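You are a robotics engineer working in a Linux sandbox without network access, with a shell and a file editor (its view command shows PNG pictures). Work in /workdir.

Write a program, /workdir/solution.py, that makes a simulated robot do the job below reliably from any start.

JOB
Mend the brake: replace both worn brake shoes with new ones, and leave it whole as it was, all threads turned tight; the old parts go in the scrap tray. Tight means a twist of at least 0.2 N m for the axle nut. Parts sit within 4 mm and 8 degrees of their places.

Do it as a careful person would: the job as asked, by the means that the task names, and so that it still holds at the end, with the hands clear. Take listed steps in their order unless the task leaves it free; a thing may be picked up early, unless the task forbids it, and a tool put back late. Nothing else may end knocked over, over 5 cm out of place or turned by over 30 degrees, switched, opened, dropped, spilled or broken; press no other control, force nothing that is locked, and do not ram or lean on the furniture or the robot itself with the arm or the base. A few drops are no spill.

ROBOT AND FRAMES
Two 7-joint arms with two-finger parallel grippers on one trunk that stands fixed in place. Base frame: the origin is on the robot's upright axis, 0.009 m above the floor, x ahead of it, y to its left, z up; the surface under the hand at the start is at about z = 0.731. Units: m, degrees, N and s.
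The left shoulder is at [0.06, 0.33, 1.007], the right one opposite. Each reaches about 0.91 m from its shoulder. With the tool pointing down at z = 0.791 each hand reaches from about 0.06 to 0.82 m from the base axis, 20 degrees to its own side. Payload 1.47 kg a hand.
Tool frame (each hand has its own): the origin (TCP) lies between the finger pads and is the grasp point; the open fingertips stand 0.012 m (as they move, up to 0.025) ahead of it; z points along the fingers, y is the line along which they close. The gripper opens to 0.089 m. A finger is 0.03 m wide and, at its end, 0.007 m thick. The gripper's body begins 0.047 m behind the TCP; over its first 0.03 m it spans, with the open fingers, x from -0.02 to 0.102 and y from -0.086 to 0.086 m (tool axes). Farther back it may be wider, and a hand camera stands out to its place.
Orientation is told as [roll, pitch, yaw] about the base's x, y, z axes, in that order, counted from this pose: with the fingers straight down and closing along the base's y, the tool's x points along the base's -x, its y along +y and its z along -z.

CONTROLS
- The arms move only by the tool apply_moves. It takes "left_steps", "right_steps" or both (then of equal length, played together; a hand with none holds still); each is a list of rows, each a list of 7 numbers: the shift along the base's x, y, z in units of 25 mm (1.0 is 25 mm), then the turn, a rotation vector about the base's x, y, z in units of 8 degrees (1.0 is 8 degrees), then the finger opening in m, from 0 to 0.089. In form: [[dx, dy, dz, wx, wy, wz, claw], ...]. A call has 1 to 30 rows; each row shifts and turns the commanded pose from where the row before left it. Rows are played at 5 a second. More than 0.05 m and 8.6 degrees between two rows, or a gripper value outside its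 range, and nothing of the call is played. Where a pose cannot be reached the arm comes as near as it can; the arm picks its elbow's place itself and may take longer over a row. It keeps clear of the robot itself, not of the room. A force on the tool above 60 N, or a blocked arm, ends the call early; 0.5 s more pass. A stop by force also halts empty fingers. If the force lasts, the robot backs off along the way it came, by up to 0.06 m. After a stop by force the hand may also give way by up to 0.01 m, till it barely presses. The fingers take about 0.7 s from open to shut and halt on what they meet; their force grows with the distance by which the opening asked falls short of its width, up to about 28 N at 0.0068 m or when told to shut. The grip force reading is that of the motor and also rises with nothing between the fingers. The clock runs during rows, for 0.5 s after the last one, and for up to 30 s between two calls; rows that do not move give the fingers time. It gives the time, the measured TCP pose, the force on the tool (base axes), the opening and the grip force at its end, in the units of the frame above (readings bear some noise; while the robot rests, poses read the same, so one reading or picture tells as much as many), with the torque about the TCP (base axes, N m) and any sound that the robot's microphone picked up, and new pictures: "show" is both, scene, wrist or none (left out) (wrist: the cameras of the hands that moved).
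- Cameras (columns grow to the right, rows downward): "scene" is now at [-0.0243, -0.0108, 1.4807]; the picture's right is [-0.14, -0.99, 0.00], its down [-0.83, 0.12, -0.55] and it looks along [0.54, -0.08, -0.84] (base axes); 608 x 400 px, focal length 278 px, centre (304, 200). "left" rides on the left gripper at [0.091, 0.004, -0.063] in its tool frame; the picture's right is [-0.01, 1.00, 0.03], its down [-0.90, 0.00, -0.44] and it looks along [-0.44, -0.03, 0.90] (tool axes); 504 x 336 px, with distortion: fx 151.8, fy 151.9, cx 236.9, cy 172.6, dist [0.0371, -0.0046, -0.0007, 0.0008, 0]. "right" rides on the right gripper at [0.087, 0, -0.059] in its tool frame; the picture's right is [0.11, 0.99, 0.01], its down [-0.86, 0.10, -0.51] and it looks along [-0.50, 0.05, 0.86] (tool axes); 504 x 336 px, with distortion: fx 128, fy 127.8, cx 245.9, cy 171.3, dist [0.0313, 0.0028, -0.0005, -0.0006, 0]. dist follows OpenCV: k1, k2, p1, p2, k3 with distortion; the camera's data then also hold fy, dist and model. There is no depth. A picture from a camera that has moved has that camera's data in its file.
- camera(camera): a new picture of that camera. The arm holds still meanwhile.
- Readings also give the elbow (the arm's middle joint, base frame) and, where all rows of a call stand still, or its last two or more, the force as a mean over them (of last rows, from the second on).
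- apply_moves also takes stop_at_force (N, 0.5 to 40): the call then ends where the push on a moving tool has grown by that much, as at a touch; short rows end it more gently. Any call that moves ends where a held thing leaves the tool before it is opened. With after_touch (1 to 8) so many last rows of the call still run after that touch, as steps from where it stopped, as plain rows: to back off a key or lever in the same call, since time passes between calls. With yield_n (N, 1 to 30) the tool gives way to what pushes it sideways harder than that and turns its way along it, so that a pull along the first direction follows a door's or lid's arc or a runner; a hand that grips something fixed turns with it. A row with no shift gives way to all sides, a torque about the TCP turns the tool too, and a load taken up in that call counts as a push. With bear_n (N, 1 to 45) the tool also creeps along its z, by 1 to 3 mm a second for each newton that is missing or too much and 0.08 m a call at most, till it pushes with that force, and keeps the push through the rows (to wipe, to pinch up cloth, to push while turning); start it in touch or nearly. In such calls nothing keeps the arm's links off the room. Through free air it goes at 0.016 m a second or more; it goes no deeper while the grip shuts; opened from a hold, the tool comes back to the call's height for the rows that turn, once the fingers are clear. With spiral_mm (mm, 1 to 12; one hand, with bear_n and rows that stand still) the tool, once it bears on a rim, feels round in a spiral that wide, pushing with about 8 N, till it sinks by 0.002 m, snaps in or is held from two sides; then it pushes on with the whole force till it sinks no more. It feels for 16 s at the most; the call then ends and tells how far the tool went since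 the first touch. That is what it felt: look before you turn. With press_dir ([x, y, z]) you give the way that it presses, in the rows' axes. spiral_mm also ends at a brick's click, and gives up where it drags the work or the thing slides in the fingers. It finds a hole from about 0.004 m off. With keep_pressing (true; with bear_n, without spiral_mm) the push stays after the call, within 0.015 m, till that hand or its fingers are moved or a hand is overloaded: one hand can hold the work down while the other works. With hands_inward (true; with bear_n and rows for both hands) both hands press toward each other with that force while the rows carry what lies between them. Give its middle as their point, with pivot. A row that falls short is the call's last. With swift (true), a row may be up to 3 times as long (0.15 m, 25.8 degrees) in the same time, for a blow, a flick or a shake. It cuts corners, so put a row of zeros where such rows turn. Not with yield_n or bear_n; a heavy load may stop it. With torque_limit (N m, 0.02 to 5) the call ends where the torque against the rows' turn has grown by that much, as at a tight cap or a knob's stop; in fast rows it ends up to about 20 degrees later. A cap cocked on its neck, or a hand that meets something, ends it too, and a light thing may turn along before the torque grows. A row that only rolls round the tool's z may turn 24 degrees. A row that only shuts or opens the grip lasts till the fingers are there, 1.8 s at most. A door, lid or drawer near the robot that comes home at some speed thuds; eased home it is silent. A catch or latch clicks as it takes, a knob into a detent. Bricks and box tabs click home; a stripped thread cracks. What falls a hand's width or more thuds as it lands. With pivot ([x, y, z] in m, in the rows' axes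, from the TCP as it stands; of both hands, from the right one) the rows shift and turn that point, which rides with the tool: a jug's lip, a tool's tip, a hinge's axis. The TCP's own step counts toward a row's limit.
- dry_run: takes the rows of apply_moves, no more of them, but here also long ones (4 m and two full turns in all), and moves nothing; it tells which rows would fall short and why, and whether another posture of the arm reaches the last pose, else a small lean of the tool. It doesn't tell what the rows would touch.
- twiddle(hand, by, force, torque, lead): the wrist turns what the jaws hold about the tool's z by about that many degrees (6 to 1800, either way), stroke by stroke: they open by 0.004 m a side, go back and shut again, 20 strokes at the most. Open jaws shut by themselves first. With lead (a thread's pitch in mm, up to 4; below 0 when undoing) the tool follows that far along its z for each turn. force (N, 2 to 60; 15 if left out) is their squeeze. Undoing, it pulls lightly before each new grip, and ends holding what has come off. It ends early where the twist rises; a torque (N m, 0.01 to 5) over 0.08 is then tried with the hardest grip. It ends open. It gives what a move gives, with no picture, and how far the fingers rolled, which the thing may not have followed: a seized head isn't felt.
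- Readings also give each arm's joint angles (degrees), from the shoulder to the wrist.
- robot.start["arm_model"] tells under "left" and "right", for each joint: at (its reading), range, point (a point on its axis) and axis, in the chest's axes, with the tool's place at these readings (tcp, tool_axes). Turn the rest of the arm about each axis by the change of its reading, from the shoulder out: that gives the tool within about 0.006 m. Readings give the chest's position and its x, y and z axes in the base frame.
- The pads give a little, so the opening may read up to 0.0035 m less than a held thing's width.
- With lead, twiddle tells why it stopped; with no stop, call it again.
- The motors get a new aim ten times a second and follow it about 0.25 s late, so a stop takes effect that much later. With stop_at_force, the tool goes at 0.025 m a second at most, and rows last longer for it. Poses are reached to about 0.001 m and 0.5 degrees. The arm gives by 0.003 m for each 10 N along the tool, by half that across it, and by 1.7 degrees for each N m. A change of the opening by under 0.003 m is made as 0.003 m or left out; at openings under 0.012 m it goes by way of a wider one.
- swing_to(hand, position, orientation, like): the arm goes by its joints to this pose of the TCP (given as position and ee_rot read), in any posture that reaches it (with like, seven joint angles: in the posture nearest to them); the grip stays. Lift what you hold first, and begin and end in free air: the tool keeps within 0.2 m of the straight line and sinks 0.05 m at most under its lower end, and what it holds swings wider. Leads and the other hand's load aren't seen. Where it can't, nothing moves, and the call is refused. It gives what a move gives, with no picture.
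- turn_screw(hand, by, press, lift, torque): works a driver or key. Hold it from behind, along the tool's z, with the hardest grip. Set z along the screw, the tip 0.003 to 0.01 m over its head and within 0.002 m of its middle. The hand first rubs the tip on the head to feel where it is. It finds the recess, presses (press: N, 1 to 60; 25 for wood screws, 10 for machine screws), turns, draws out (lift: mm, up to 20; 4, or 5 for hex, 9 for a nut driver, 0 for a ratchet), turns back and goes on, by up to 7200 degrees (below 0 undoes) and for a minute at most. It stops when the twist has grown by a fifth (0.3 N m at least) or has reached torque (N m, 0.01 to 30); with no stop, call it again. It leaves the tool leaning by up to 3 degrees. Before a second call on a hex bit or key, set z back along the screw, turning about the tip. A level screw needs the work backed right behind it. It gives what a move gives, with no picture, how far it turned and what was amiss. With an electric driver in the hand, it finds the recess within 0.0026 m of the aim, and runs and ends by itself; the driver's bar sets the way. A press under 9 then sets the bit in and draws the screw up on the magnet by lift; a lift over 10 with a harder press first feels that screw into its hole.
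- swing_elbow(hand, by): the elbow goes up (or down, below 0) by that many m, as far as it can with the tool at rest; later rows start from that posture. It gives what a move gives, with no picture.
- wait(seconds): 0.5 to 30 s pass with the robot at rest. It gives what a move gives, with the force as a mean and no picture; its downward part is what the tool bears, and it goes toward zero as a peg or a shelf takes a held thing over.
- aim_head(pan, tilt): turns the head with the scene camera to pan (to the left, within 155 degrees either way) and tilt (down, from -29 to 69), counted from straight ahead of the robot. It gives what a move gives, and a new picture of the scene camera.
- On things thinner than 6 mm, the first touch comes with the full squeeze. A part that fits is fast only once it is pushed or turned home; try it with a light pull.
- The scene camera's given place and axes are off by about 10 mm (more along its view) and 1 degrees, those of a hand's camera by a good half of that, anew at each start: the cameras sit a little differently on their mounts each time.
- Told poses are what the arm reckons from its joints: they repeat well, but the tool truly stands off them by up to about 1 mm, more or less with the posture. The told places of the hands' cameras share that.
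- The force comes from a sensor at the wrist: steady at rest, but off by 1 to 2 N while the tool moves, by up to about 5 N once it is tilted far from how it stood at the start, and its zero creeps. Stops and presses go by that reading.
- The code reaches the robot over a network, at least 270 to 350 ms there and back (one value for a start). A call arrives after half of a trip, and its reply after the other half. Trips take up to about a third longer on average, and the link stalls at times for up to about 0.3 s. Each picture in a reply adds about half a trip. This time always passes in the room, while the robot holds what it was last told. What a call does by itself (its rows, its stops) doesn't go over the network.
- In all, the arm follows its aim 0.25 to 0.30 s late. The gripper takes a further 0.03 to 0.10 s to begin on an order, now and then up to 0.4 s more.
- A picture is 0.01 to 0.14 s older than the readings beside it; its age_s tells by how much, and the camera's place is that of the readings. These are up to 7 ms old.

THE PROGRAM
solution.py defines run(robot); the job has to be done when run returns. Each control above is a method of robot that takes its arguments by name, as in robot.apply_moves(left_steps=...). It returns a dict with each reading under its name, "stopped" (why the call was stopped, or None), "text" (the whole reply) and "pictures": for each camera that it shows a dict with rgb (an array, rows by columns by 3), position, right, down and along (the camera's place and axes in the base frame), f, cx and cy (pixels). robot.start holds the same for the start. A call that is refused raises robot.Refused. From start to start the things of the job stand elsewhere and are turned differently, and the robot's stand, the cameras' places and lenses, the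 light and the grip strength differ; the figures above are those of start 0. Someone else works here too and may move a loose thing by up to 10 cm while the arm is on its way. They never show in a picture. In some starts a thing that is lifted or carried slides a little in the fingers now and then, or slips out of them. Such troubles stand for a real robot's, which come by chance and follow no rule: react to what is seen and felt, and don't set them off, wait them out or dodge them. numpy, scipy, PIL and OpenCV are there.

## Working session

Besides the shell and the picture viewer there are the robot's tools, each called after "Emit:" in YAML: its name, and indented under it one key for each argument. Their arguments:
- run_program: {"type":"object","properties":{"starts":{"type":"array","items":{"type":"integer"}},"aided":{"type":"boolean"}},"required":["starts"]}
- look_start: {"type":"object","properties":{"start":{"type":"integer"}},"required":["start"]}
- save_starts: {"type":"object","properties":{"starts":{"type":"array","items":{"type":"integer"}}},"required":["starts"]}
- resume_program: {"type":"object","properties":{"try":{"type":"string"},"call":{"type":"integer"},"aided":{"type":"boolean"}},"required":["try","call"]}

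Start 0 reads:
time_s: 0.0
left_position: [0.3737, 0.1177, 1.1092]
left_ee_rot: [0.0, 0.0, 0.0]
left_force: [0.0, 0.0, 0.0]
left_torque: [0.0, 0.0, 0.0]
left_gripper_width: 0.0888
left_finger_force: 0.0
left_joint angles: [51.6, -19.4, -14.1, 112.4, -4.7, 86.4, -141.3]
left_elbow: [0.04, 0.3759, 1.2999]
right_position: [0.3622, -0.148, 1.1102]
right_ee_rot: [-0.1, 0.0, 0.1]
right_force: [0.0, 0.0, 0.0]
right_torque: [0.0, 0.0, 0.0]
right_gripper_width: 0.0888
right_finger_force: 0.1
right_joint angles: [60.6, -26.0, -22.1, 116.1, -9.5, 88.2, -139.2]
right_elbow: [0.0358, -0.413, 1.292]
chest position: [0.0001, 0.0001, 1.007]
chest axes: [[1.0, 0.0001, 0.0], [-0.0001, 1.0, 0.0], [0.0, 0.0, 1.0]]
head pan, tilt: [-7.9, 56.8]
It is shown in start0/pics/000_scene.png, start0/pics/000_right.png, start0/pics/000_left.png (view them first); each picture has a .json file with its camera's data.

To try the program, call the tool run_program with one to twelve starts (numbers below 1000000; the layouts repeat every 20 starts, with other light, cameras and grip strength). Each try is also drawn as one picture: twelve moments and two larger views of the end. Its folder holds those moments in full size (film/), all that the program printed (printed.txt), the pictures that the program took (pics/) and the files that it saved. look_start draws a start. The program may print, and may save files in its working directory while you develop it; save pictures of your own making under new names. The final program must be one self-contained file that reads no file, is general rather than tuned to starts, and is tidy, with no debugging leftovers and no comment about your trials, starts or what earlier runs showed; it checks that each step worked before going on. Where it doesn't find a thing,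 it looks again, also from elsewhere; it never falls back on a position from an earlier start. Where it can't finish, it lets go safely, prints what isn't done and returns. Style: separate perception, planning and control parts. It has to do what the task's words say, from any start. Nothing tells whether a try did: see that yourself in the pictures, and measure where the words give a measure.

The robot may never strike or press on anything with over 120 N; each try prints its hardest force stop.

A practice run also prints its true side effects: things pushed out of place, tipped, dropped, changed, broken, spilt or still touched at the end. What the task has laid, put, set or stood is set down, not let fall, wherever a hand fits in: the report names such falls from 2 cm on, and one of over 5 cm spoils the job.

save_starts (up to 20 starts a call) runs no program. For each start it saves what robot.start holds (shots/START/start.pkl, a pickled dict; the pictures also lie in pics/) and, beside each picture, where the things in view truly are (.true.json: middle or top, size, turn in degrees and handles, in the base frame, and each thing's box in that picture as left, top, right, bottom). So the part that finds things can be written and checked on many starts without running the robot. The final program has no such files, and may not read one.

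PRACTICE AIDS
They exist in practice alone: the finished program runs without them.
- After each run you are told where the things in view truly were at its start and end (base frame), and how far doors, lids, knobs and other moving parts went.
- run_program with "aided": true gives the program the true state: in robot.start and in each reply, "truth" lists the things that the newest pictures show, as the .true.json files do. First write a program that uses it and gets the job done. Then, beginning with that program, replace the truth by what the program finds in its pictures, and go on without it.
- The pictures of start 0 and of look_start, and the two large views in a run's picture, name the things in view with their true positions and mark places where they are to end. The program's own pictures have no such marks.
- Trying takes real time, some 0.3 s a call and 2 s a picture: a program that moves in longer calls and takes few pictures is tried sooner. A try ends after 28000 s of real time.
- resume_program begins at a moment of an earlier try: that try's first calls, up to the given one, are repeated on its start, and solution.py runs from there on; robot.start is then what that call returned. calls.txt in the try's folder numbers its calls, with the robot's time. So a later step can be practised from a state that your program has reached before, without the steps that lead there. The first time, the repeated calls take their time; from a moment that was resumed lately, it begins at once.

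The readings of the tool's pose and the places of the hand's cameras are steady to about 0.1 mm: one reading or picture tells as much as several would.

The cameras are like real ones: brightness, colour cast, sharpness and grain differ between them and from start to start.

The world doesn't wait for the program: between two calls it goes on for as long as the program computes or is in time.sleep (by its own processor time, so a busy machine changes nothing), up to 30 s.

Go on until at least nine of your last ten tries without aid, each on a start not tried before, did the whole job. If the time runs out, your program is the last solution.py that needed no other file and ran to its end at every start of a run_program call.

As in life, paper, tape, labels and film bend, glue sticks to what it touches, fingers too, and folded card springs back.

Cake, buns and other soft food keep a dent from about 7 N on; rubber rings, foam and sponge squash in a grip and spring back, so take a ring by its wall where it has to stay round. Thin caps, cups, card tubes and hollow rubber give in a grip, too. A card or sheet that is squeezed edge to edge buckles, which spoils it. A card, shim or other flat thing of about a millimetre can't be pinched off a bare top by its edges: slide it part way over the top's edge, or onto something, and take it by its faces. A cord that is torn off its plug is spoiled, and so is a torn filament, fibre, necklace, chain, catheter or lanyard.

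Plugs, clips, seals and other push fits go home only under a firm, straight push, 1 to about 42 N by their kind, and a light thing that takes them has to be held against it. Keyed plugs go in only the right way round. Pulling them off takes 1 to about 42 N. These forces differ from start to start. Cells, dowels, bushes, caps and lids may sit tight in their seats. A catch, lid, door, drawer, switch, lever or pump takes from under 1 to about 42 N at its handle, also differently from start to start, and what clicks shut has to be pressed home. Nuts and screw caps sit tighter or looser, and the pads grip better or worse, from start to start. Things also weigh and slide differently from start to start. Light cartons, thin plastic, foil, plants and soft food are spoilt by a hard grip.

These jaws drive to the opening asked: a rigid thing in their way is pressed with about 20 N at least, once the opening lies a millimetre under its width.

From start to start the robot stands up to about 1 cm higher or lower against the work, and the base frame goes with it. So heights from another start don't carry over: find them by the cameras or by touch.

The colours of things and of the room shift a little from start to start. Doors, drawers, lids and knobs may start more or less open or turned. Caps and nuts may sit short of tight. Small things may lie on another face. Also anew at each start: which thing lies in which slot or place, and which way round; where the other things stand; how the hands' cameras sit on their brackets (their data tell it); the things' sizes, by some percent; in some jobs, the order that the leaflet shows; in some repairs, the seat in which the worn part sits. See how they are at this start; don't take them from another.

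```bash
cd /workdir; ls -laR . | head -50; cat start0/pics/*.json; nproc; free -g; python3 -V
```

```text
.:
total 16
drwxr-xr-x  4 agent agent 4096 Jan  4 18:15 .
drwxr-xr-x 22 root  root  4096 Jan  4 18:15 ..
drwxr-xr-x  2 agent agent 4096 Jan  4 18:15 pics
drwxr-xr-x  3 agent agent 4096 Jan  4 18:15 start0

./pics:
total 8
drwxr-xr-x 2 agent agent 4096 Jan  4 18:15 .
drwxr-xr-x 4 agent agent 4096 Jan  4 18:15 ..

./start0:
total 12
drwxr-xr-x 3 agent agent 4096 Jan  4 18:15 .
drwxr-xr-x 4 agent agent 4096 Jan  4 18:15 ..
drwxr-xr-x 2 agent agent 4096 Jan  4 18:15 pics

./start0/pics:
total 888
drwxr-xr-x 2 agent agent   4096 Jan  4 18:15 .
drwxr-xr-x 3 agent agent   4096 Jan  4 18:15 ..
-rw-r--r-- 1 agent agent    276 Jan  1  1970 000_left.json
-rw-r--r-- 1 agent agent 232919 Jan  1  1970 000_left.png
-rw-r--r-- 1 agent agent    278 Jan  1  1970 000_right.json
-rw-r--r-- 1 agent agent 242749 Jan  1  1970 000_right.png
-rw-r--r-- 1 agent agent    200 Jan  1  1970 000_scene.json
-rw-r--r-- 1 agent agent 406379 Jan  1  1970 000_scene.png
{"position": [0.2827, 0.1212, 1.1715], "right": [0.0127, 0.9994, -0.0309], "down": [0.8966, 0.0023, 0.443], "along": [0.4428, -0.0333, -0.896], "f": 151.8, "cx": 236.9, "cy": 172.6, "fy": 151.9, "dist": [0.0371, -0.0046, -0.0007, 0.0008, 0], "model": "radial", "age_s": 0.023}{"position": [0.2765, -0.1488, 1.1689], "right": [-0.1104, 0.9939, -0.0085], "down": [0.8575, 0.0995, 0.5047], "along": [0.5025, 0.0484, -0.8632], "f": 128.0, "cx": 245.9, "cy": 171.3, "fy": 127.8, "dist": [0.0313, 0.0028, -0.0005, -0.0006, 0], "model": "radial", "age_s": 0.03}{"position": [-0.0243, -0.0108, 1.4807], "right": [-0.1375, -0.9905, 0.0], "down": [-0.829, 0.1151, -0.5473], "along": [0.5421, -0.0753, -0.8369], "f": 278.3, "cx": 304.0, "cy": 200.0, "age_s":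 0.024}2
               total        used        free      shared  buff/cache   available
Mem:               3           0           3           0           0           3
Swap:              0           0           0
Python 3.13.15
```

View /workdir/start0/pics/000_scene.png

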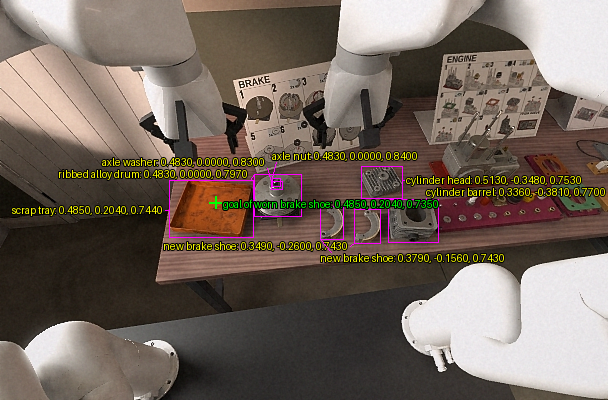

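View /workdir/start0/pics/000_right.png

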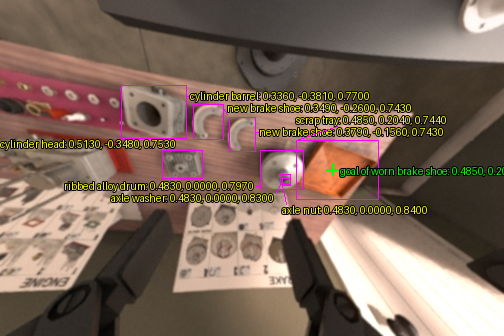

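View /workdir/start0/pics/000_left.png

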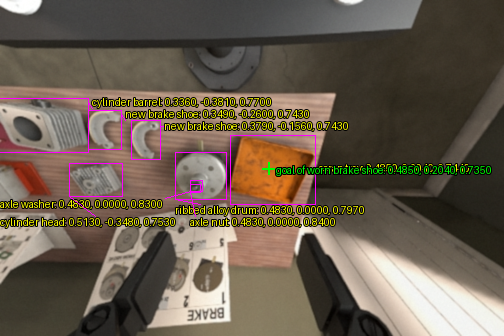

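Emit:
save_starts:
  starts: [0,1,2,3,4,5,6,7,8,9]

```text
shots/0: start.pkl, pics/000_scene.true.json, pics/000_right.true.json, pics/000_left.true.json
shots/1: start.pkl, pics/000_scene.true.json, pics/000_right.true.json, pics/000_left.true.json
shots/2: start.pkl, pics/000_scene.true.json, pics/000_right.true.json, pics/000_left.true.json
shots/3: start.pkl, pics/000_scene.true.json, pics/000_right.true.json, pics/000_left.true.json
shots/4: start.pkl, pics/000_scene.true.json, pics/000_right.true.json, pics/000_left.true.json
shots/5: start.pkl, pics/000_scene.true.json, pics/000_right.true.json, pics/000_left.true.json
shots/6: start.pkl, pics/000_scene.true.json, pics/000_right.true.json, pics/000_left.true.json
shots/7: start.pkl, pics/000_scene.true.json, pics/000_right.true.json, pics/000_left.true.json
shots/8: start.pkl, pics/000_scene.true.json, pics/000_right.true.json, pics/000_left.true.json
shots/9: start.pkl, pics/000_scene.true.json, pics/000_right.true.json, pics/000_left.true.json
```

Emit:
look_start:
  start: 1

```text
time_s: 0.0
left_position: [0.4306, 0.1696, 1.0578]
left_ee_rot: [0.0, 0.0, 0.0]
left_force: [0.0, 0.0, 0.0]
left_torque: [0.0, 0.0, 0.0]
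left_gripper_width: 0.089
left_finger_force: 0.1
left_joint angles: [52.2, -16.4, -24.9, 117.2, -7.0, 77.8, -150.4]
left_elbow: [0.055, 0.373, 1.3019]
right_position: [0.3446, -0.1864, 1.1342]
right_ee_rot: [0.0, 0.0, -0.1]
right_force: [0.0, 0.0, 0.0]
right_torque: [0.0, 0.0, 0.0]
right_gripper_width: 0.089
right_finger_force: 0.1
right_joint angles: [67.5, -34.2, -26.7, 116.0, -14.7, 95.1, -136.3]
right_elbow: [0.0339, -0.4549, 1.276]
chest position: [-0.0001, 0.0, 1.007]
chest axes: [[1.0, 0.0005, 0.0], [-0.0005, 1.0, 0.0], [0.0, 0.0, 1.0]]
head pan, tilt: [0.1, 55.6]
pictures: runs/002_start1/pics/000_scene.png, runs/002_start1/pics/000_right.png, runs/002_start1/pics/000_left.png
```

```bash
cd /workdir; ls -R shots/0; cat shots/0/pics/000_scene.true.json; echo; cat shots/0/pics/000_left.true.json; python3 -c "
import pickle
s=pickle.load(open('shots/0/start.pkl','rb'))
for k,v in s.items():
    if k!='pictures': print(k,':',v)
for k,v in s['pictures'].items(): print(k,{a:(b if a!='rgb' else b.shape) for a,b in v.items()})
"; python3 -c "import cv2,scipy,numpy;print(cv2.__version__,scipy.__version__,numpy.__version__)"; pip list 2>/dev/null
```

```text
shots/0:
pics
start.pkl

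shots/0/pics:
000_left.json
000_left.png
000_left.true.json
000_right.json
000_right.png
000_right.true.json
000_scene.json
000_scene.png
000_scene.true.json
{"time_s": 0.0, "things": [{"name": "new brake shoe", "centre": [0.349, -0.26, 0.743], "size": [0.059, 0.114, 0.024], "yaw": -124.0, "tilt": 0, "foot_top_z": [0.731, 0.754], "box": [354, 209, 380, 243]}, {"name": "new brake shoe", "centre": [0.379, -0.156, 0.743], "size": [0.059, 0.114, 0.024], "yaw": -112.0, "tilt": 180, "foot_top_z": [0.731, 0.754], "box": [320, 206, 343, 239]}, {"name": "ribbed alloy drum", "centre": [0.483, 0.0, 0.797], "size": [0.143, 0.143, 0.062], "yaw": -92.0, "tilt": 0, "foot_top_z": [0.766, 0.828], "box": [254, 174, 301, 216]}, {"name": "axle washer", "centre": [0.483, 0.0, 0.83], "size": [0.031, 0.031, 0.005], "yaw": -92.0, "tilt": 0, "foot_top_z": [0.828, 0.833], "box": [271, 181, 282, 189]}, {"name": "axle nut", "centre": [0.483, 0.0, 0.84], "size": [0.019, 0.022, 0.011], "yaw": 61.0, "tilt": 0, "foot_top_z": [0.835, 0.846], "box": [272, 178, 280, 186]}, {"name": "scrap", "top": [0.485, 0.204, 0.735], "size": [0.21, 0.175], "yaw": -104.0}, {"name": "scrap tray", "centre": [0.485, 0.204, 0.744], "size": [0.216, 0.181, 0.026], "yaw": -104.0, "tilt": 0, "foot_top_z": [0.731, 0.757], "box": [169, 180, 253, 237]}, {"name": "cylinder barrel", "centre": [0.336, -0.381, 0.77], "size": [0.109, 0.11, 0.078], "yaw": -101.0, "tilt": 0, "foot_top_z": [0.731, 0.808], "box": [388, 199, 438, 242]}, {"name": "cylinder head", "centre": [0.513, -0.348, 0.753], "size": [0.108, 0.096, 0.044], "yaw": -82.0, "tilt": 0, "foot_top_z": [0.731, 0.775], "box": [361, 166, 402, 198]}]}
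{"time_s": 0.0, "things": [{"name": "new brake shoe", "centre": [0.349, -0.26, 0.743], "size": [0.059, 0.114, 0.024], "yaw": -124.0, "tilt": 0, "foot_top_z": [0.731, 0.754], "box": [88, 110, 121, 149]}, {"name": "new brake shoe", "centre": [0.379, -0.156, 0.743], "size": [0.059, 0.114, 0.024], "yaw": -112.0, "tilt": 180, "foot_top_z": [0.731, 0.754], "box": [131, 120, 160, 159]}, {"name": "ribbed alloy drum", "centre": [0.483, 0.0, 0.797], "size": [0.143, 0.143, 0.062], "yaw": -92.0, "tilt": 0, "foot_top_z": [0.766, 0.828], "box": [175, 152, 226, 199]}, {"name": "axle washer", "centre": [0.483, 0.0, 0.83], "size": [0.031, 0.031, 0.005], "yaw": -92.0, "tilt": 0, "foot_top_z": [0.828, 0.833], "box": [190, 180, 202, 191]}, {"name": "axle nut", "centre": [0.483, 0.0, 0.84], "size": [0.019, 0.022, 0.011], "yaw": 61.0, "tilt": 0, "foot_top_z": [0.835, 0.846], "box": [190, 184, 200, 192]}, {"name": "scrap", "top": [0.485, 0.204, 0.735], "size": [0.21, 0.175], "yaw": -104.0}, {"name": "scrap tray", "centre": [0.485, 0.204, 0.744], "size": [0.216, 0.181, 0.026], "yaw": -104.0, "tilt": 0, "foot_top_z": [0.731, 0.757], "box": [230, 135, 315, 204]}, {"name": "cylinder barrel", "centre": [0.336, -0.381, 0.77], "size": [0.109, 0.11, 0.078], "yaw": -101.0, "tilt": 0, "foot_top_z": [0.731, 0.808], "box": [-5, 98, 88, 152]}, {"name": "cylinder head", "centre": [0.513, -0.348, 0.753], "size": [0.108, 0.096, 0.044], "yaw": -82.0, "tilt": 0, "foot_top_z": [0.731, 0.775], "box": [69, 163, 122, 196]}]}stopped : None
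text : time_s: 0.0
left_position: [0.3737, 0.1177, 1.1092]
left_ee_rot: [0.0, 0.0, 0.0]
left_force: [0.0, 0.0, 0.0]
left_torque: [0.0, 0.0, 0.0]
left_gripper_width: 0.0888
left_finger_force: 0.0
left_joint angles: [51.6, -19.4, -14.1, 112.4, -4.7, 86.4, -141.3]
left_elbow: [0.04, 0.3759, 1.2999]
right_position: [0.3622, -0.148, 1.1102]
right_ee_rot: [-0.1, 0.0, 0.1]
right_force: [0.0, 0.0, 0.0]
right_torque: [0.0, 0.0, 0.0]
right_gripper_width: 0.0888
right_finger_force: 0.1
right_joint angles: [60.6, -26.0, -22.1, 116.1, -9.5, 88.2, -139.2]
right_elbow: [0.0358, -0.413, 1.292]
chest position: [0.0001, 0.0001, 1.007]
chest axes: [[1.0, 0.0001, 0.0], [-0.0001, 1.0, 0.0], [0.0, 0.0, 1.0]]
head pan, tilt: [-7.9, 56.8]
time_s : 0.0
left_position : [0.3737, 0.1177, 1.1092]
left_ee_rot : [0.0, 0.0, 0.0]
left_force : [0.0, 0.0, 0.0]
left_torque : [0.0, 0.0, 0.0]
left_gripper_width : 0.0888
left_finger_force : 0.0
left_joint angles : [51.6, -19.4, -14.1, 112.4, -4.7, 86.4, -141.3]
left_elbow : [0.04, 0.3759, 1.2999]
right_position : [0.3622, -0.148, 1.1102]
right_ee_rot : [-0.1, 0.0, 0.1]
right_force : [0.0, 0.0, 0.0]
right_torque : [0.0, 0.0, 0.0]
right_gripper_width : 0.0888
right_finger_force : 0.1
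right_joint angles : [60.6, -26.0, -22.1, 116.1, -9.5, 88.2, -139.2]
right_elbow : [0.0358, -0.413, 1.292]
chest position : [0.0001, 0.0001, 1.007]
chest axes : [[1.0, 0.0001, 0.0], [-0.0001, 1.0, 0.0], [0.0, 0.0, 1.0]]
head pan, tilt : [-7.9, 56.8]
arm_model : {'left': {'at': [51.65, -19.35, -14.07, 112.43, -4.65, 86.43, -141.34], 'range': [[-175.0, 175.0], [-116.0, 118.0], [-175.0, 175.0], [-3.0, 181.0], [-175.0, 175.0], [-95.0, 178.0], [-175.0, 175.0]], 'point': [[0.06, 0.33, 0.0], [0.06, 0.33, 0.0], [-0.0003, 0.4061, 0.2764], [0.0396, 0.3764, 0.2933], [0.3143, 0.1648, 0.3489], [0.3143, 0.1648, 0.3489], [0.3736, 0.1174, 0.2519]], 'axis': [[0.0, 0.0, -1.0], [0.7842, 0.6205, 0.0], [0.2057, -0.2599, -0.9435], [0.6184, 0.7818, -0.0806], [-0.7796, 0.6231, 0.0628], [0.6244, 0.7811, 0.0004], [0.0002, -0.0006, 1.0]], 'slides': [False, False, False, False, False, False, False], 'tcp': [0.3736, 0.1175, 0.1021], 'tool_axes': [[-1.0, -0.0004, 0.0002], [-0.0004, 1.0, 0.0006], [-0.0002, 0.0006, -1.0]]}, 'right': {'at': [60.58, -25.95, -22.06, 116.15, -9.54, 88.2, -139.24], 'range': [[-175.0, 175.0], [-116.0, 118.0], [-175.0, 175.0], [-3.0, 181.0], [-175.0, 175.0], [-95.0, 178.0], [-175.0, 175.0]], 'point': [[0.06, -0.33, 0.0], [0.06, -0.33, 0.0], [-0.003, -0.4417, 0.2635], [0.0357, -0.4133, 0.2847], [0.3048, -0.1973, 0.3501], [0.3048, -0.1973, 0.3501], [0.3623, -0.1478, 0.2531]], 'axis': [[0.0, 0.0, 1.0], [-0.871, 0.4913, 0.0], [-0.215, -0.3812, 0.8992], [-0.6413, 0.7495, 0.1644], [0.7559, 0.6539, -0.0322], [-0.6543, 0.7563, -0.0014], [0.0003, -0.0016, -1.0]], 'slides': [False, False, False, False, False, False, False], 'tcp': [0.3623, -0.148, 0.1033], 'tool_axes': [[-1.0, -0.0019, -0.0002], [-0.0019, 1.0, -0.0016], [0.0003, -0.0016, -1.0]]}}
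scene {'position': array([-0.0243, -0.0108,  1.4807]), 'right': array([-0.1375, -0.9905,  0.    ]), 'down': array([-0.829 ,  0.1151, -0.5473]), 'along': array([ 0.5421, -0.0753, -0.8369]), 'f': 278.3, 'cx': 304.0, 'cy': 200.0, 'age_s': 0.024, 'rgb': (400, 608, 3)}
right {'position': array([ 0.2765, -0.1488,  1.1689]), 'right': array([-0.1104,  0.9939, -0.0085]), 'down': array([0.8575, 0.0995, 0.5047]), 'along': array([ 0.5025,  0.0484, -0.8632]), 'f': 128.0, 'cx': 245.9, 'cy': 171.3, 'fy': 127.8, 'dist': array([ 0.0313,  0.0028, -0.0005, -0.0006,  0.    ]), 'model': 'radial', 'age_s': 0.03, 'rgb': (336, 504, 3)}
left {'position': array([0.2827, 0.1212, 1.1715]), 'right': array([ 0.0127,  0.9994, -0.0309]), 'down': array([0.8966, 0.0023, 0.443 ]), 'along': array([ 0.4428, -0.0333, -0.896 ]), 'f': 151.8, 'cx': 236.9, 'cy': 172.6, 'fy': 151.9, 'dist': array([ 0.0371, -0.0046, -0.0007,  0.0008,  0.    ]), 'model': 'radial', 'age_s': 0.023, 'rgb': (336, 504, 3)}
4.12.0 1.16.1 2.3.5
```

View /workdir/runs/002_start1/pics/000_scene.png

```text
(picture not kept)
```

Emit:
save_starts:
  starts: [10,11,12,13,14,15,16,17,18,19]

```text
shots/10: start.pkl, pics/000_scene.true.json, pics/000_right.true.json, pics/000_left.true.json
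shots/11: start.pkl, pics/000_scene.true.json, pics/000_right.true.json, pics/000_left.true.json
shots/12: start.pkl, pics/000_scene.true.json, pics/000_right.true.json, pics/000_left.true.json
shots/13: start.pkl, pics/000_scene.true.json, pics/000_right.true.json, pics/000_left.true.json
shots/14: start.pkl, pics/000_scene.true.json, pics/000_right.true.json, pics/000_left.true.json
shots/15: start.pkl, pics/000_scene.true.json, pics/000_right.true.json, pics/000_left.true.json
shots/16: start.pkl, pics/000_scene.true.json, pics/000_right.true.json, pics/000_left.true.json
shots/17: start.pkl, pics/000_scene.true.json, pics/000_right.true.json, pics/000_left.true.json
shots/18: start.pkl, pics/000_scene.true.json, pics/000_right.true.json, pics/000_left.true.json
shots/19: start.pkl, pics/000_scene.true.json, pics/000_right.true.json, pics/000_left.true.json
```

```bash
cd /workdir; mkdir -p dev; cat > dev/list.py <<'E'
import json,pickle,cv2,numpy as np,glob
ims=[]
for s in range(20):
    th={}
    for c in ('scene','left','right'):
        for t in json.load(open(f'shots/{s}/pics/000_{c}.true.json'))['things']:
            th[(t['name'],tuple(t.get('centre',t.get('top'))))]=t
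    st=pickle.load(open(f'shots/{s}/start.pkl','rb'))
    print('--',s,st['left_position'],st['right_position'],st['head pan, tilt'],[st['pictures'][c]['f'] for c in ('scene','left','right')])
    for k,t in th.items():
        if k[0]!='scrap': print('  ',k[0],k[1],t['size'],t['yaw'],t.get('tilt'),t.get('foot_top_z'))
    ims.append(st['pictures']['scene']['rgb'][:,:,::-1])
for j in range(0,20,6):
    g=ims[j:j+6]
    while len(g)<6: g.append(g[0]*0)
    cv2.imwrite(f'dev/scenes{j}.png',np.vstack([np.hstack(g[i:i+2]) for i in (0,2,4)]))
E
sleep 5; python3 dev/list.py
```

```text
-- 0 [0.3737, 0.1177, 1.1092] [0.3622, -0.148, 1.1102] [-7.9, 56.8] [278.3, 151.8, 128.0]
   new brake shoe (0.349, -0.26, 0.743) [0.059, 0.114, 0.024] -124.0 0 [0.731, 0.754]
   new brake shoe (0.379, -0.156, 0.743) [0.059, 0.114, 0.024] -112.0 180 [0.731, 0.754]
   ribbed alloy drum (0.483, 0.0, 0.797) [0.143, 0.143, 0.062] -92.0 0 [0.766, 0.828]
   axle washer (0.483, 0.0, 0.83) [0.031, 0.031, 0.005] -92.0 0 [0.828, 0.833]
   axle nut (0.483, 0.0, 0.84) [0.019, 0.022, 0.011] 61.0 0 [0.835, 0.846]
   scrap tray (0.485, 0.204, 0.744) [0.216, 0.181, 0.026] -104.0 0 [0.731, 0.757]
   cylinder barrel (0.336, -0.381, 0.77) [0.109, 0.11, 0.078] -101.0 0 [0.731, 0.808]
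   cylinder head (0.513, -0.348, 0.753) [0.108, 0.096, 0.044] -82.0 0 [0.731, 0.775]
-- 1 [0.4306, 0.1696, 1.0578] [0.3446, -0.1864, 1.1342] [0.1, 55.6] [298.2, 145.8, 146.4]
   new brake shoe (0.562, -0.285, 0.756) [0.06, 0.115, 0.024] -84.0 0 [0.744, 0.768]
   new brake shoe (0.393, -0.12, 0.756) [0.06, 0.115, 0.024] -82.0 180 [0.744, 0.768]
   ribbed alloy drum (0.508, -0.027, 0.81) [0.144, 0.144, 0.062] -95.0 0 [0.779, 0.842]
   axle washer (0.508, -0.027, 0.844) [0.032, 0.032, 0.005] -95.0 0 [0.842, 0.847]
   axle nut (0.508, -0.027, 0.854) [0.019, 0.022, 0.011] 36.0 0 [0.849, 0.86]
   scrap tray (0.519, 0.182, 0.759) [0.215, 0.185, 0.03] -109.0 0 [0.744, 0.774]
   cylinder barrel (0.379, -0.347, 0.784) [0.114, 0.115, 0.079] -92.0 0 [0.744, 0.823]
-- 2 [0.3815, 0.0885, 1.1009] [0.3935, -0.2434, 1.0468] [-13.0, 59.8] [230.0, 160.8, 151.6]
   new brake shoe (0.482, -0.306, 0.752) [0.059, 0.112, 0.023] -54.0 0 [0.74, 0.763]
   new brake shoe (0.454, -0.206, 0.752) [0.059, 0.112, 0.023] -88.0 180 [0.74, 0.763]
   ribbed alloy drum (0.433, -0.068, 0.805) [0.141, 0.141, 0.061] -90.0 0 [0.775, 0.836]
   axle washer (0.433, -0.068, 0.838) [0.031, 0.031, 0.005] -90.0 0 [0.836, 0.84]
   axle nut (0.433, -0.068, 0.848) [0.018, 0.021, 0.011] -51.0 0 [0.842, 0.853]
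   scrap tray (0.424, 0.139, 0.754) [0.237, 0.19, 0.027] -98.0 0 [0.74, 0.767]
   cylinder barrel (0.285, -0.468, 0.78) [0.106, 0.107, 0.08] -78.0 0 [0.74, 0.82]
   brake leaflet (0.69, -0.141, 0.864) [0.391, 0.179, 0.247] -100.0 0 [0.74, 0.987]
   cylinder head (0.54, -0.471, 0.762) [0.108, 0.096, 0.044] -67.0 0 [0.74, 0.784]
   dowel pin (0.347, -0.565, 0.764) [0.008, 0.008, 0.022] -90.0 0 [0.753, 0.775]
   head washer (0.297, -0.565, 0.772) [0.02, 0.02, 0.003] -90.0 0 [0.77, 0.773]
-- 3 [0.4226, 0.3266, 1.075] [0.4406, -0.1417, 1.0635] [6.7, 54.7] [301.5, 174.5, 163.1]
   new brake shoe (0.406, -0.155, 0.759) [0.058, 0.112, 0.023] -119.0 0 [0.747, 0.77]
   new brake shoe (0.471, -0.047, 0.759) [0.058, 0.112, 0.023] -71.0 180 [0.747, 0.77]
   ribbed alloy drum (0.546, 0.099, 0.812) [0.14, 0.14, 0.061] -89.0 0 [0.781, 0.842]
   axle washer (0.546, 0.099, 0.845) [0.031, 0.031, 0.005] -89.0 0 [0.842, 0.847]
   axle nut (0.546, 0.099, 0.854) [0.018, 0.021, 0.011] 44.0 0 [0.849, 0.86]
   cylinder barrel (0.446, -0.278, 0.788) [0.107, 0.108, 0.081] -64.0 0 [0.747, 0.828]
   scrap tray (0.52, 0.311, 0.761) [0.216, 0.193, 0.027] -100.0 0 [0.747, 0.774]
   cylinder head (0.613, -0.223, 0.769) [0.108, 0.096, 0.044] -74.0 0 [0.747, 0.791]
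   head washer (0.414, -0.4, 0.779) [0.019, 0.019, 0.003] -89.0 0 [0.777, 0.78]
   head washer (0.415, -0.448, 0.779) [0.019, 0.019, 0.003] -89.0 0 [0.777, 0.78]
-- 4 [0.4221, 0.1904, 1.0822] [0.4223, -0.188, 1.0297] [9.6, 54.4] [264.5, 134.9, 178.4]
   new brake shoe (0.457, -0.208, 0.752) [0.06, 0.114, 0.024] 76.0 0 [0.741, 0.764]
   new brake shoe (0.603, -0.104, 0.752) [0.06, 0.114, 0.024] -65.0 180 [0.741, 0.764]
   ribbed alloy drum (0.576, 0.042, 0.807) [0.143, 0.143, 0.062] -94.0 0 [0.776, 0.838]
   axle washer (0.576, 0.042, 0.84) [0.032, 0.032, 0.005] -94.0 0 [0.838, 0.843]
   axle nut (0.576, 0.042, 0.852) [0.019, 0.022, 0.011] -80.0 0 [0.846, 0.857]
   cylinder barrel (0.454, -0.335, 0.783) [0.117, 0.118, 0.084] -94.0 0 [0.741, 0.825]
   head washer (0.406, -0.444, 0.772) [0.021, 0.021, 0.003] -94.0 0 [0.771, 0.774]
   dowel pin (0.456, -0.448, 0.765) [0.008, 0.008, 0.022] -94.0 0 [0.754, 0.776]
   scrap tray (0.587, 0.241, 0.756) [0.232, 0.18, 0.03] -91.0 0 [0.741, 0.771]
   cylinder head (0.652, -0.319, 0.763) [0.108, 0.096, 0.044] -135.0 0 [0.741, 0.785]
   head washer (0.403, -0.492, 0.772) [0.021, 0.021, 0.003] -94.0 0 [0.771, 0.774]
   dowel pin (0.452, -0.496, 0.765) [0.008, 0.008, 0.022] -94.0 0 [0.754, 0.776]
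   head washer (0.399, -0.54, 0.772) [0.021, 0.021, 0.003] -94.0 0 [0.771, 0.774]
   spark plug (0.449, -0.544, 0.783) [0.021, 0.024, 0.065] -94.0 0 [0.751, 0.816]
-- 5 [0.3724, 0.1219, 1.0848] [0.4077, -0.2195, 1.0383] [-7.7, 57.4] [233.4, 151.2, 140.5]
   new brake shoe (0.481, -0.27, 0.745) [0.056, 0.107, 0.022] 139.0 0 [0.734, 0.756]
   new brake shoe (0.462, -0.156, 0.745) [0.056, 0.107, 0.022] -95.0 180 [0.734, 0.756]
   ribbed alloy drum (0.48, -0.046, 0.796) [0.134, 0.134, 0.058] -99.0 0 [0.767, 0.825]
   axle washer (0.48, -0.046, 0.827) [0.03, 0.03, 0.005] -99.0 0 [0.825, 0.83]
   axle nut (0.48, -0.046, 0.836) [0.018, 0.02, 0.01] -124.0 0 [0.831, 0.841]
   cylinder barrel (0.358, -0.43, 0.772) [0.103, 0.104, 0.077] -64.0 0 [0.734, 0.811]
   scrap tray (0.498, 0.154, 0.747) [0.236, 0.195, 0.026] -107.0 0 [0.734, 0.76]
   cylinder head (0.502, -0.444, 0.756) [0.108, 0.096, 0.044] -85.0 0 [0.734, 0.778]
   dowel pin (0.321, -0.524, 0.758) [0.008, 0.008, 0.022] -99.0 0 [0.747, 0.769]
   head washer (0.271, -0.517, 0.765) [0.02, 0.02, 0.003] -99.0 0 [0.764, 0.767]
-- 6 [0.4071, 0.3385, 1.0451] [0.3854, -0.0717, 1.0817] [11.7, 54.7] [283.0, 158.8, 138.8]
   new brake shoe (0.547, -0.081, 0.761) [0.058, 0.111, 0.023] 25.0 0 [0.749, 0.772]
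   new brake shoe (0.429, 0.016, 0.761) [0.058, 0.111, 0.023] -70.0 180 [0.749, 0.772]
   ribbed alloy drum (0.498, 0.147, 0.814) [0.139, 0.139, 0.06] -79.0 0 [0.783, 0.844]
   axle washer (0.498, 0.147, 0.846) [0.031, 0.031, 0.005] -79.0 0 [0.844, 0.848]
   axle nut (0.498, 0.147, 0.856) [0.018, 0.021, 0.011] 37.0 0 [0.851, 0.861]
   scrap tray (0.468, 0.346, 0.763) [0.228, 0.168, 0.027] -94.0 0 [0.749, 0.777]
   cylinder barrel (0.472, -0.208, 0.788) [0.107, 0.108, 0.076] -62.0 0 [0.749, 0.826]
   head washer (0.462, -0.367, 0.781) [0.021, 0.021, 0.003] -79.0 0 [0.779, 0.782]
-- 7 [0.3923, 0.245, 1.0895] [0.3612, -0.1517, 1.1131] [6.2, 53.5] [287.8, 145.0, 186.3]
   new brake shoe (0.592, -0.2, 0.743) [0.059, 0.113, 0.023] -106.0 0 [0.731, 0.754]
   new brake shoe (0.467, -0.095, 0.743) [0.059, 0.113, 0.023] -89.0 180 [0.731, 0.754]
   ribbed alloy drum (0.564, 0.056, 0.796) [0.141, 0.141, 0.061] -103.0 0 [0.766, 0.827]
   axle washer (0.564, 0.056, 0.829) [0.031, 0.031, 0.005] -103.0 0 [0.827, 0.832]
   axle nut (0.564, 0.056, 0.84) [0.018, 0.021, 0.011] 119.0 0 [0.834, 0.845]
   cylinder barrel (0.372, -0.247, 0.769) [0.103, 0.104, 0.076] -56.0 0 [0.731, 0.807]
   scrap tray (0.586, 0.255, 0.746) [0.208, 0.182, 0.03] -91.0 0 [0.731, 0.761]
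   head washer (0.323, -0.4, 0.763) [0.019, 0.019, 0.003] -103.0 0 [0.761, 0.764]
   dowel pin (0.372, -0.41, 0.755) [0.008, 0.008, 0.022] -103.0 0 [0.744, 0.766]
-- 8 [0.3411, 0.1921, 1.1358] [0.3673, -0.1357, 1.0856] [4.4, 48.5] [307.8, 178.1, 153.3]
   new brake shoe (0.641, -0.199, 0.756) [0.06, 0.115, 0.024] -83.0 0 [0.744, 0.768]
   new brake shoe (0.659, -0.059, 0.756) [0.06, 0.115, 0.024] -93.0 180 [0.744, 0.768]
   ribbed alloy drum (0.655, 0.073, 0.81) [0.144, 0.144, 0.063] -75.0 0 [0.779, 0.842]
   axle washer (0.655, 0.073, 0.844) [0.032, 0.032, 0.005] -75.0 0 [0.842, 0.847]
   axle nut (0.655, 0.073, 0.855) [0.019, 0.022, 0.011] -110.0 0 [0.85, 0.861]
-- 9 [0.4125, 0.2102, 1.0925] [0.36, -0.1548, 1.1384] [3.6, 60.4] [253.7, 170.0, 186.0]
   new brake shoe (0.532, -0.266, 0.748) [0.057, 0.109, 0.023] 76.0 0 [0.737, 0.76]
   new brake shoe (0.31, -0.119, 0.748) [0.057, 0.109, 0.023] -65.0 180 [0.737, 0.76]
   ribbed alloy drum (0.401, -0.002, 0.8) [0.137, 0.137, 0.06] -91.0 0 [0.771, 0.83]
   axle washer (0.401, -0.002, 0.833) [0.03, 0.03, 0.005] -91.0 0 [0.83, 0.835]
   axle nut (0.401, -0.002, 0.842) [0.018, 0.021, 0.01] 44.0 0 [0.837, 0.848]
   scrap tray (0.396, 0.218, 0.75) [0.237, 0.189, 0.027] -91.0 0 [0.737, 0.764]
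   brake leaflet (0.683, 0.045, 0.864) [0.402, 0.184, 0.254] -81.0 0 [0.737, 0.991]
   cylinder barrel (0.275, -0.378, 0.777) [0.104, 0.105, 0.08] -71.0 0 [0.737, 0.817]
-- 10 [0.4179, 0.1979, 1.0735] [0.4172, -0.2002, 1.079] [7.4, 50.9] [305.6, 162.9, 162.2]
   new brake shoe (0.676, -0.208, 0.742) [0.059, 0.113, 0.023] 10.0 0 [0.731, 0.754]
   new brake shoe (0.585, -0.107, 0.742) [0.059, 0.113, 0.023] -64.0 180 [0.731, 0.754]
   ribbed alloy drum (0.609, 0.016, 0.796) [0.141, 0.141, 0.061] -75.0 0 [0.765, 0.826]
   axle washer (0.609, 0.016, 0.829) [0.031, 0.031, 0.005] -75.0 0 [0.826, 0.831]
   axle nut (0.609, 0.016, 0.84) [0.018, 0.021, 0.011] -84.0 0 [0.835, 0.845]
   scrap tray (0.568, 0.218, 0.745) [0.231, 0.18, 0.029] -73.0 0 [0.731, 0.76]
   cylinder barrel (0.581, -0.359, 0.77) [0.106, 0.107, 0.078] -108.0 0 [0.731, 0.808]
-- 11 [0.4569, 0.0704, 1.1341] [0.4425, -0.394, 1.0738] [-13.7, 52.0] [268.4, 151.1, 147.1]
   new brake shoe (0.514, -0.4, 0.761) [0.059, 0.114, 0.024] 108.0 0 [0.749, 0.773]
   new brake shoe (0.441, -0.276, 0.761) [0.059, 0.114, 0.024] -74.0 180 [0.749, 0.773]
   ribbed alloy drum (0.512, -0.137, 0.815) [0.143, 0.143, 0.062] -102.0 0 [0.784, 0.846]
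   axle washer (0.512, -0.137, 0.848) [0.031, 0.031, 0.005] -102.0 0 [0.846, 0.851]
   axle nut (0.512, -0.137, 0.858) [0.019, 0.022, 0.011] -146.0 0 [0.852, 0.863]
   cylinder barrel (0.309, -0.497, 0.788) [0.112, 0.113, 0.078] -117.0 0 [0.749, 0.827]
   cylinder head (0.535, -0.517, 0.771) [0.108, 0.096, 0.044] -55.0 0 [0.749, 0.793]
   dowel pin (0.326, -0.606, 0.773) [0.008, 0.008, 0.022] -102.0 0 [0.762, 0.784]
   head washer (0.277, -0.596, 0.78) [0.021, 0.021, 0.003] -102.0 0 [0.779, 0.782]
   scrap tray (0.567, 0.062, 0.763) [0.23, 0.191, 0.028] -103.0 0 [0.749, 0.777]
   dowel pin (0.316, -0.653, 0.773) [0.008, 0.008, 0.022] -102.0 0 [0.762, 0.784]
   head washer (0.267, -0.643, 0.78) [0.021, 0.021, 0.003] -102.0 0 [0.779, 0.782]
   spark plug (0.306, -0.7, 0.792) [0.021, 0.024, 0.065] -102.0 0 [0.759, 0.824]
-- 12 [0.4065, 0.2219, 1.0667] [0.3733, -0.1178, 1.1314] [7.1, 56.6] [273.7, 161.6, 158.6]
   new brake shoe (0.527, -0.206, 0.742) [0.057, 0.11, 0.023] -107.0 0 [0.731, 0.754]
   new brake shoe (0.505, -0.109, 0.742) [0.057, 0.11, 0.023] -81.0 180 [0.731, 0.754]
   ribbed alloy drum (0.449, 0.025, 0.794) [0.137, 0.137, 0.06] -87.0 0 [0.764, 0.824]
   axle washer (0.449, 0.025, 0.826) [0.03, 0.03, 0.005] -87.0 0 [0.824, 0.829]
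   axle nut (0.449, 0.025, 0.837) [0.018, 0.021, 0.01] -82.0 0 [0.832, 0.843]
   scrap tray (0.434, 0.235, 0.746) [0.234, 0.169, 0.03] -78.0 0 [0.731, 0.76]
   cylinder barrel (0.356, -0.363, 0.769) [0.114, 0.115, 0.077] -76.0 0 [0.731, 0.807]
   brake leaflet (0.729, 0.036, 0.866) [0.428, 0.196, 0.27] -74.0 0 [0.731, 1.001]
-- 13 [0.3706, 0.1275, 1.0783] [0.342, -0.1913, 1.1108] [-0.1, 53.7] [290.5, 173.3, 135.8]
   new brake shoe (0.438, -0.237, 0.754) [0.056, 0.107, 0.022] 64.0 0 [0.743, 0.765]
   new brake shoe (0.605, -0.101, 0.754) [0.056, 0.107, 0.022] -75.0 180 [0.743, 0.765]
   ribbed alloy drum (0.538, -0.002, 0.805) [0.134, 0.134, 0.058] -82.0 0 [0.775, 0.834]
   axle washer (0.538, -0.002, 0.836) [0.03, 0.03, 0.005] -82.0 0 [0.834, 0.838]
   axle nut (0.538, -0.002, 0.845) [0.018, 0.02, 0.01] -98.0 0 [0.84, 0.85]
   scrap tray (0.517, 0.199, 0.756) [0.215, 0.176, 0.027] -73.0 0 [0.743, 0.77]
   cylinder barrel (0.529, -0.363, 0.785) [0.102, 0.103, 0.084] -112.0 0 [0.743, 0.827]
-- 14 [0.3703, 0.127, 1.1303] [0.3723, -0.1206, 1.1144] [10.6, 57.6] [254.6, 172.2, 137.8]
   new brake shoe (0.48, -0.248, 0.754) [0.06, 0.115, 0.024] -90.0 0 [0.742, 0.766]
   new brake shoe (0.425, -0.14, 0.754) [0.06, 0.115, 0.024] -68.0 180 [0.742, 0.766]
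   ribbed alloy drum (0.452, 0.007, 0.809) [0.144, 0.144, 0.062] -89.0 0 [0.778, 0.84]
   axle washer (0.452, 0.007, 0.842) [0.032, 0.032, 0.005] -89.0 0 [0.84, 0.845]
   axle nut (0.452, 0.007, 0.852) [0.019, 0.022, 0.011] -3.0 0 [0.847, 0.858]
   scrap tray (0.441, 0.219, 0.756) [0.212, 0.174, 0.028] -92.0 0 [0.742, 0.77]
   cylinder barrel (0.328, -0.385, 0.782) [0.115, 0.116, 0.08] -85.0 0 [0.742, 0.823]
-- 15 [0.4119, 0.2116, 1.0835] [0.3738, -0.1179, 1.0753] [4.6, 50.4] [249.7, 129.0, 170.3]
   new brake shoe (0.643, -0.228, 0.757) [0.059, 0.114, 0.024] -69.0 0 [0.745, 0.769]
   new brake shoe (0.593, -0.114, 0.757) [0.059, 0.114, 0.024] -72.0 180 [0.745, 0.769]
   ribbed alloy drum (0.581, 0.011, 0.811) [0.142, 0.142, 0.062] -79.0 0 [0.78, 0.842]
   axle washer (0.581, 0.011, 0.845) [0.031, 0.031, 0.005] -79.0 0 [0.842, 0.847]
   axle nut (0.581, 0.011, 0.855) [0.019, 0.022, 0.011] -137.0 0 [0.85, 0.861]
   scrap tray (0.537, 0.211, 0.758) [0.221, 0.17, 0.026] -80.0 0 [0.745, 0.771]
   cylinder barrel (0.554, -0.34, 0.786) [0.115, 0.116, 0.081] -38.0 0 [0.745, 0.826]
-- 16 [0.4096, 0.2161, 1.0614] [0.3767, -0.1067, 1.1335] [12.3, 52.3] [270.4, 167.2, 126.8]
   new brake shoe (0.589, -0.192, 0.759) [0.056, 0.107, 0.022] 100.0 0 [0.748, 0.77]
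   new brake shoe (0.631, -0.068, 0.759) [0.056, 0.107, 0.022] -67.0 180 [0.748, 0.77]
   ribbed alloy drum (0.559, 0.043, 0.81) [0.135, 0.135, 0.058] -75.0 0 [0.781, 0.839]
   axle washer (0.559, 0.043, 0.842) [0.03, 0.03, 0.005] -75.0 0 [0.839, 0.844]
   axle nut (0.559, 0.043, 0.851) [0.018, 0.02, 0.01] -53.0 0 [0.846, 0.856]
   scrap tray (0.511, 0.245, 0.763) [0.219, 0.183, 0.03] -72.0 0 [0.748, 0.778]
-- 17 [0.456, 0.3497, 1.0403] [0.3792, -0.0949, 1.1283] [11.1, 55.6] [296.4, 155.7, 140.0]
   new brake shoe (0.435, -0.191, 0.75) [0.056, 0.107, 0.022] -20.0 0 [0.739, 0.761]
   new brake shoe (0.532, -0.079, 0.75) [0.056, 0.107, 0.022] -105.0 180 [0.739, 0.761]
   ribbed alloy drum (0.51, 0.09, 0.801) [0.134, 0.134, 0.058] -81.0 0 [0.772, 0.83]
   axle washer (0.51, 0.09, 0.832) [0.03, 0.03, 0.005] -81.0 0 [0.83, 0.835]
   axle nut (0.51, 0.09, 0.842) [0.018, 0.02, 0.01] 62.0 0 [0.837, 0.847]
   scrap tray (0.492, 0.29, 0.752) [0.209, 0.184, 0.026] -73.0 0 [0.739, 0.765]
   cylinder barrel (0.5, -0.308, 0.777) [0.106, 0.107, 0.076] -80.0 0 [0.739, 0.815]
-- 18 [0.4278, 0.1762, 1.0369] [0.3704, -0.1286, 1.1263] [4.2, 47.3] [303.5, 142.9, 159.0]
   new brake shoe (0.683, -0.215, 0.743) [0.06, 0.115, 0.024] 95.0 0 [0.731, 0.755]
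   new brake shoe (0.623, -0.106, 0.743) [0.06, 0.115, 0.024] -80.0 180 [0.731, 0.755]
   ribbed alloy drum (0.667, 0.01, 0.798) [0.144, 0.144, 0.062] -81.0 0 [0.767, 0.829]
   axle washer (0.667, 0.01, 0.832) [0.032, 0.032, 0.005] -81.0 0 [0.829, 0.834]
   axle nut (0.667, 0.01, 0.842) [0.019, 0.022, 0.011] 108.0 0 [0.837, 0.847]
   scrap tray (0.638, 0.222, 0.746) [0.219, 0.188, 0.029] -84.0 0 [0.731, 0.761]
-- 19 [0.3678, 0.1351, 1.0944] [0.3762, -0.1091, 1.0968] [5.2, 54.6] [248.9, 165.2, 143.2]
   new brake shoe (0.605, -0.21, 0.756) [0.057, 0.109, 0.023] 179.0 0 [0.745, 0.767]
   new brake shoe (0.439, -0.125, 0.756) [0.057, 0.109, 0.023] -74.0 180 [0.745, 0.767]
   ribbed alloy drum (0.531, 0.028, 0.807) [0.136, 0.136, 0.059] -86.0 0 [0.778, 0.837]
   axle washer (0.531, 0.028, 0.839) [0.03, 0.03, 0.005] -86.0 0 [0.837, 0.842]
   axle nut (0.531, 0.028, 0.848) [0.018, 0.021, 0.01] -96.0 0 [0.843, 0.853]
   scrap tray (0.485, 0.238, 0.759) [0.204, 0.176, 0.029] -69.0 0 [0.745, 0.774]
   cylinder barrel (0.494, -0.367, 0.784) [0.115, 0.116, 0.078] -69.0 0 [0.745, 0.823]
```

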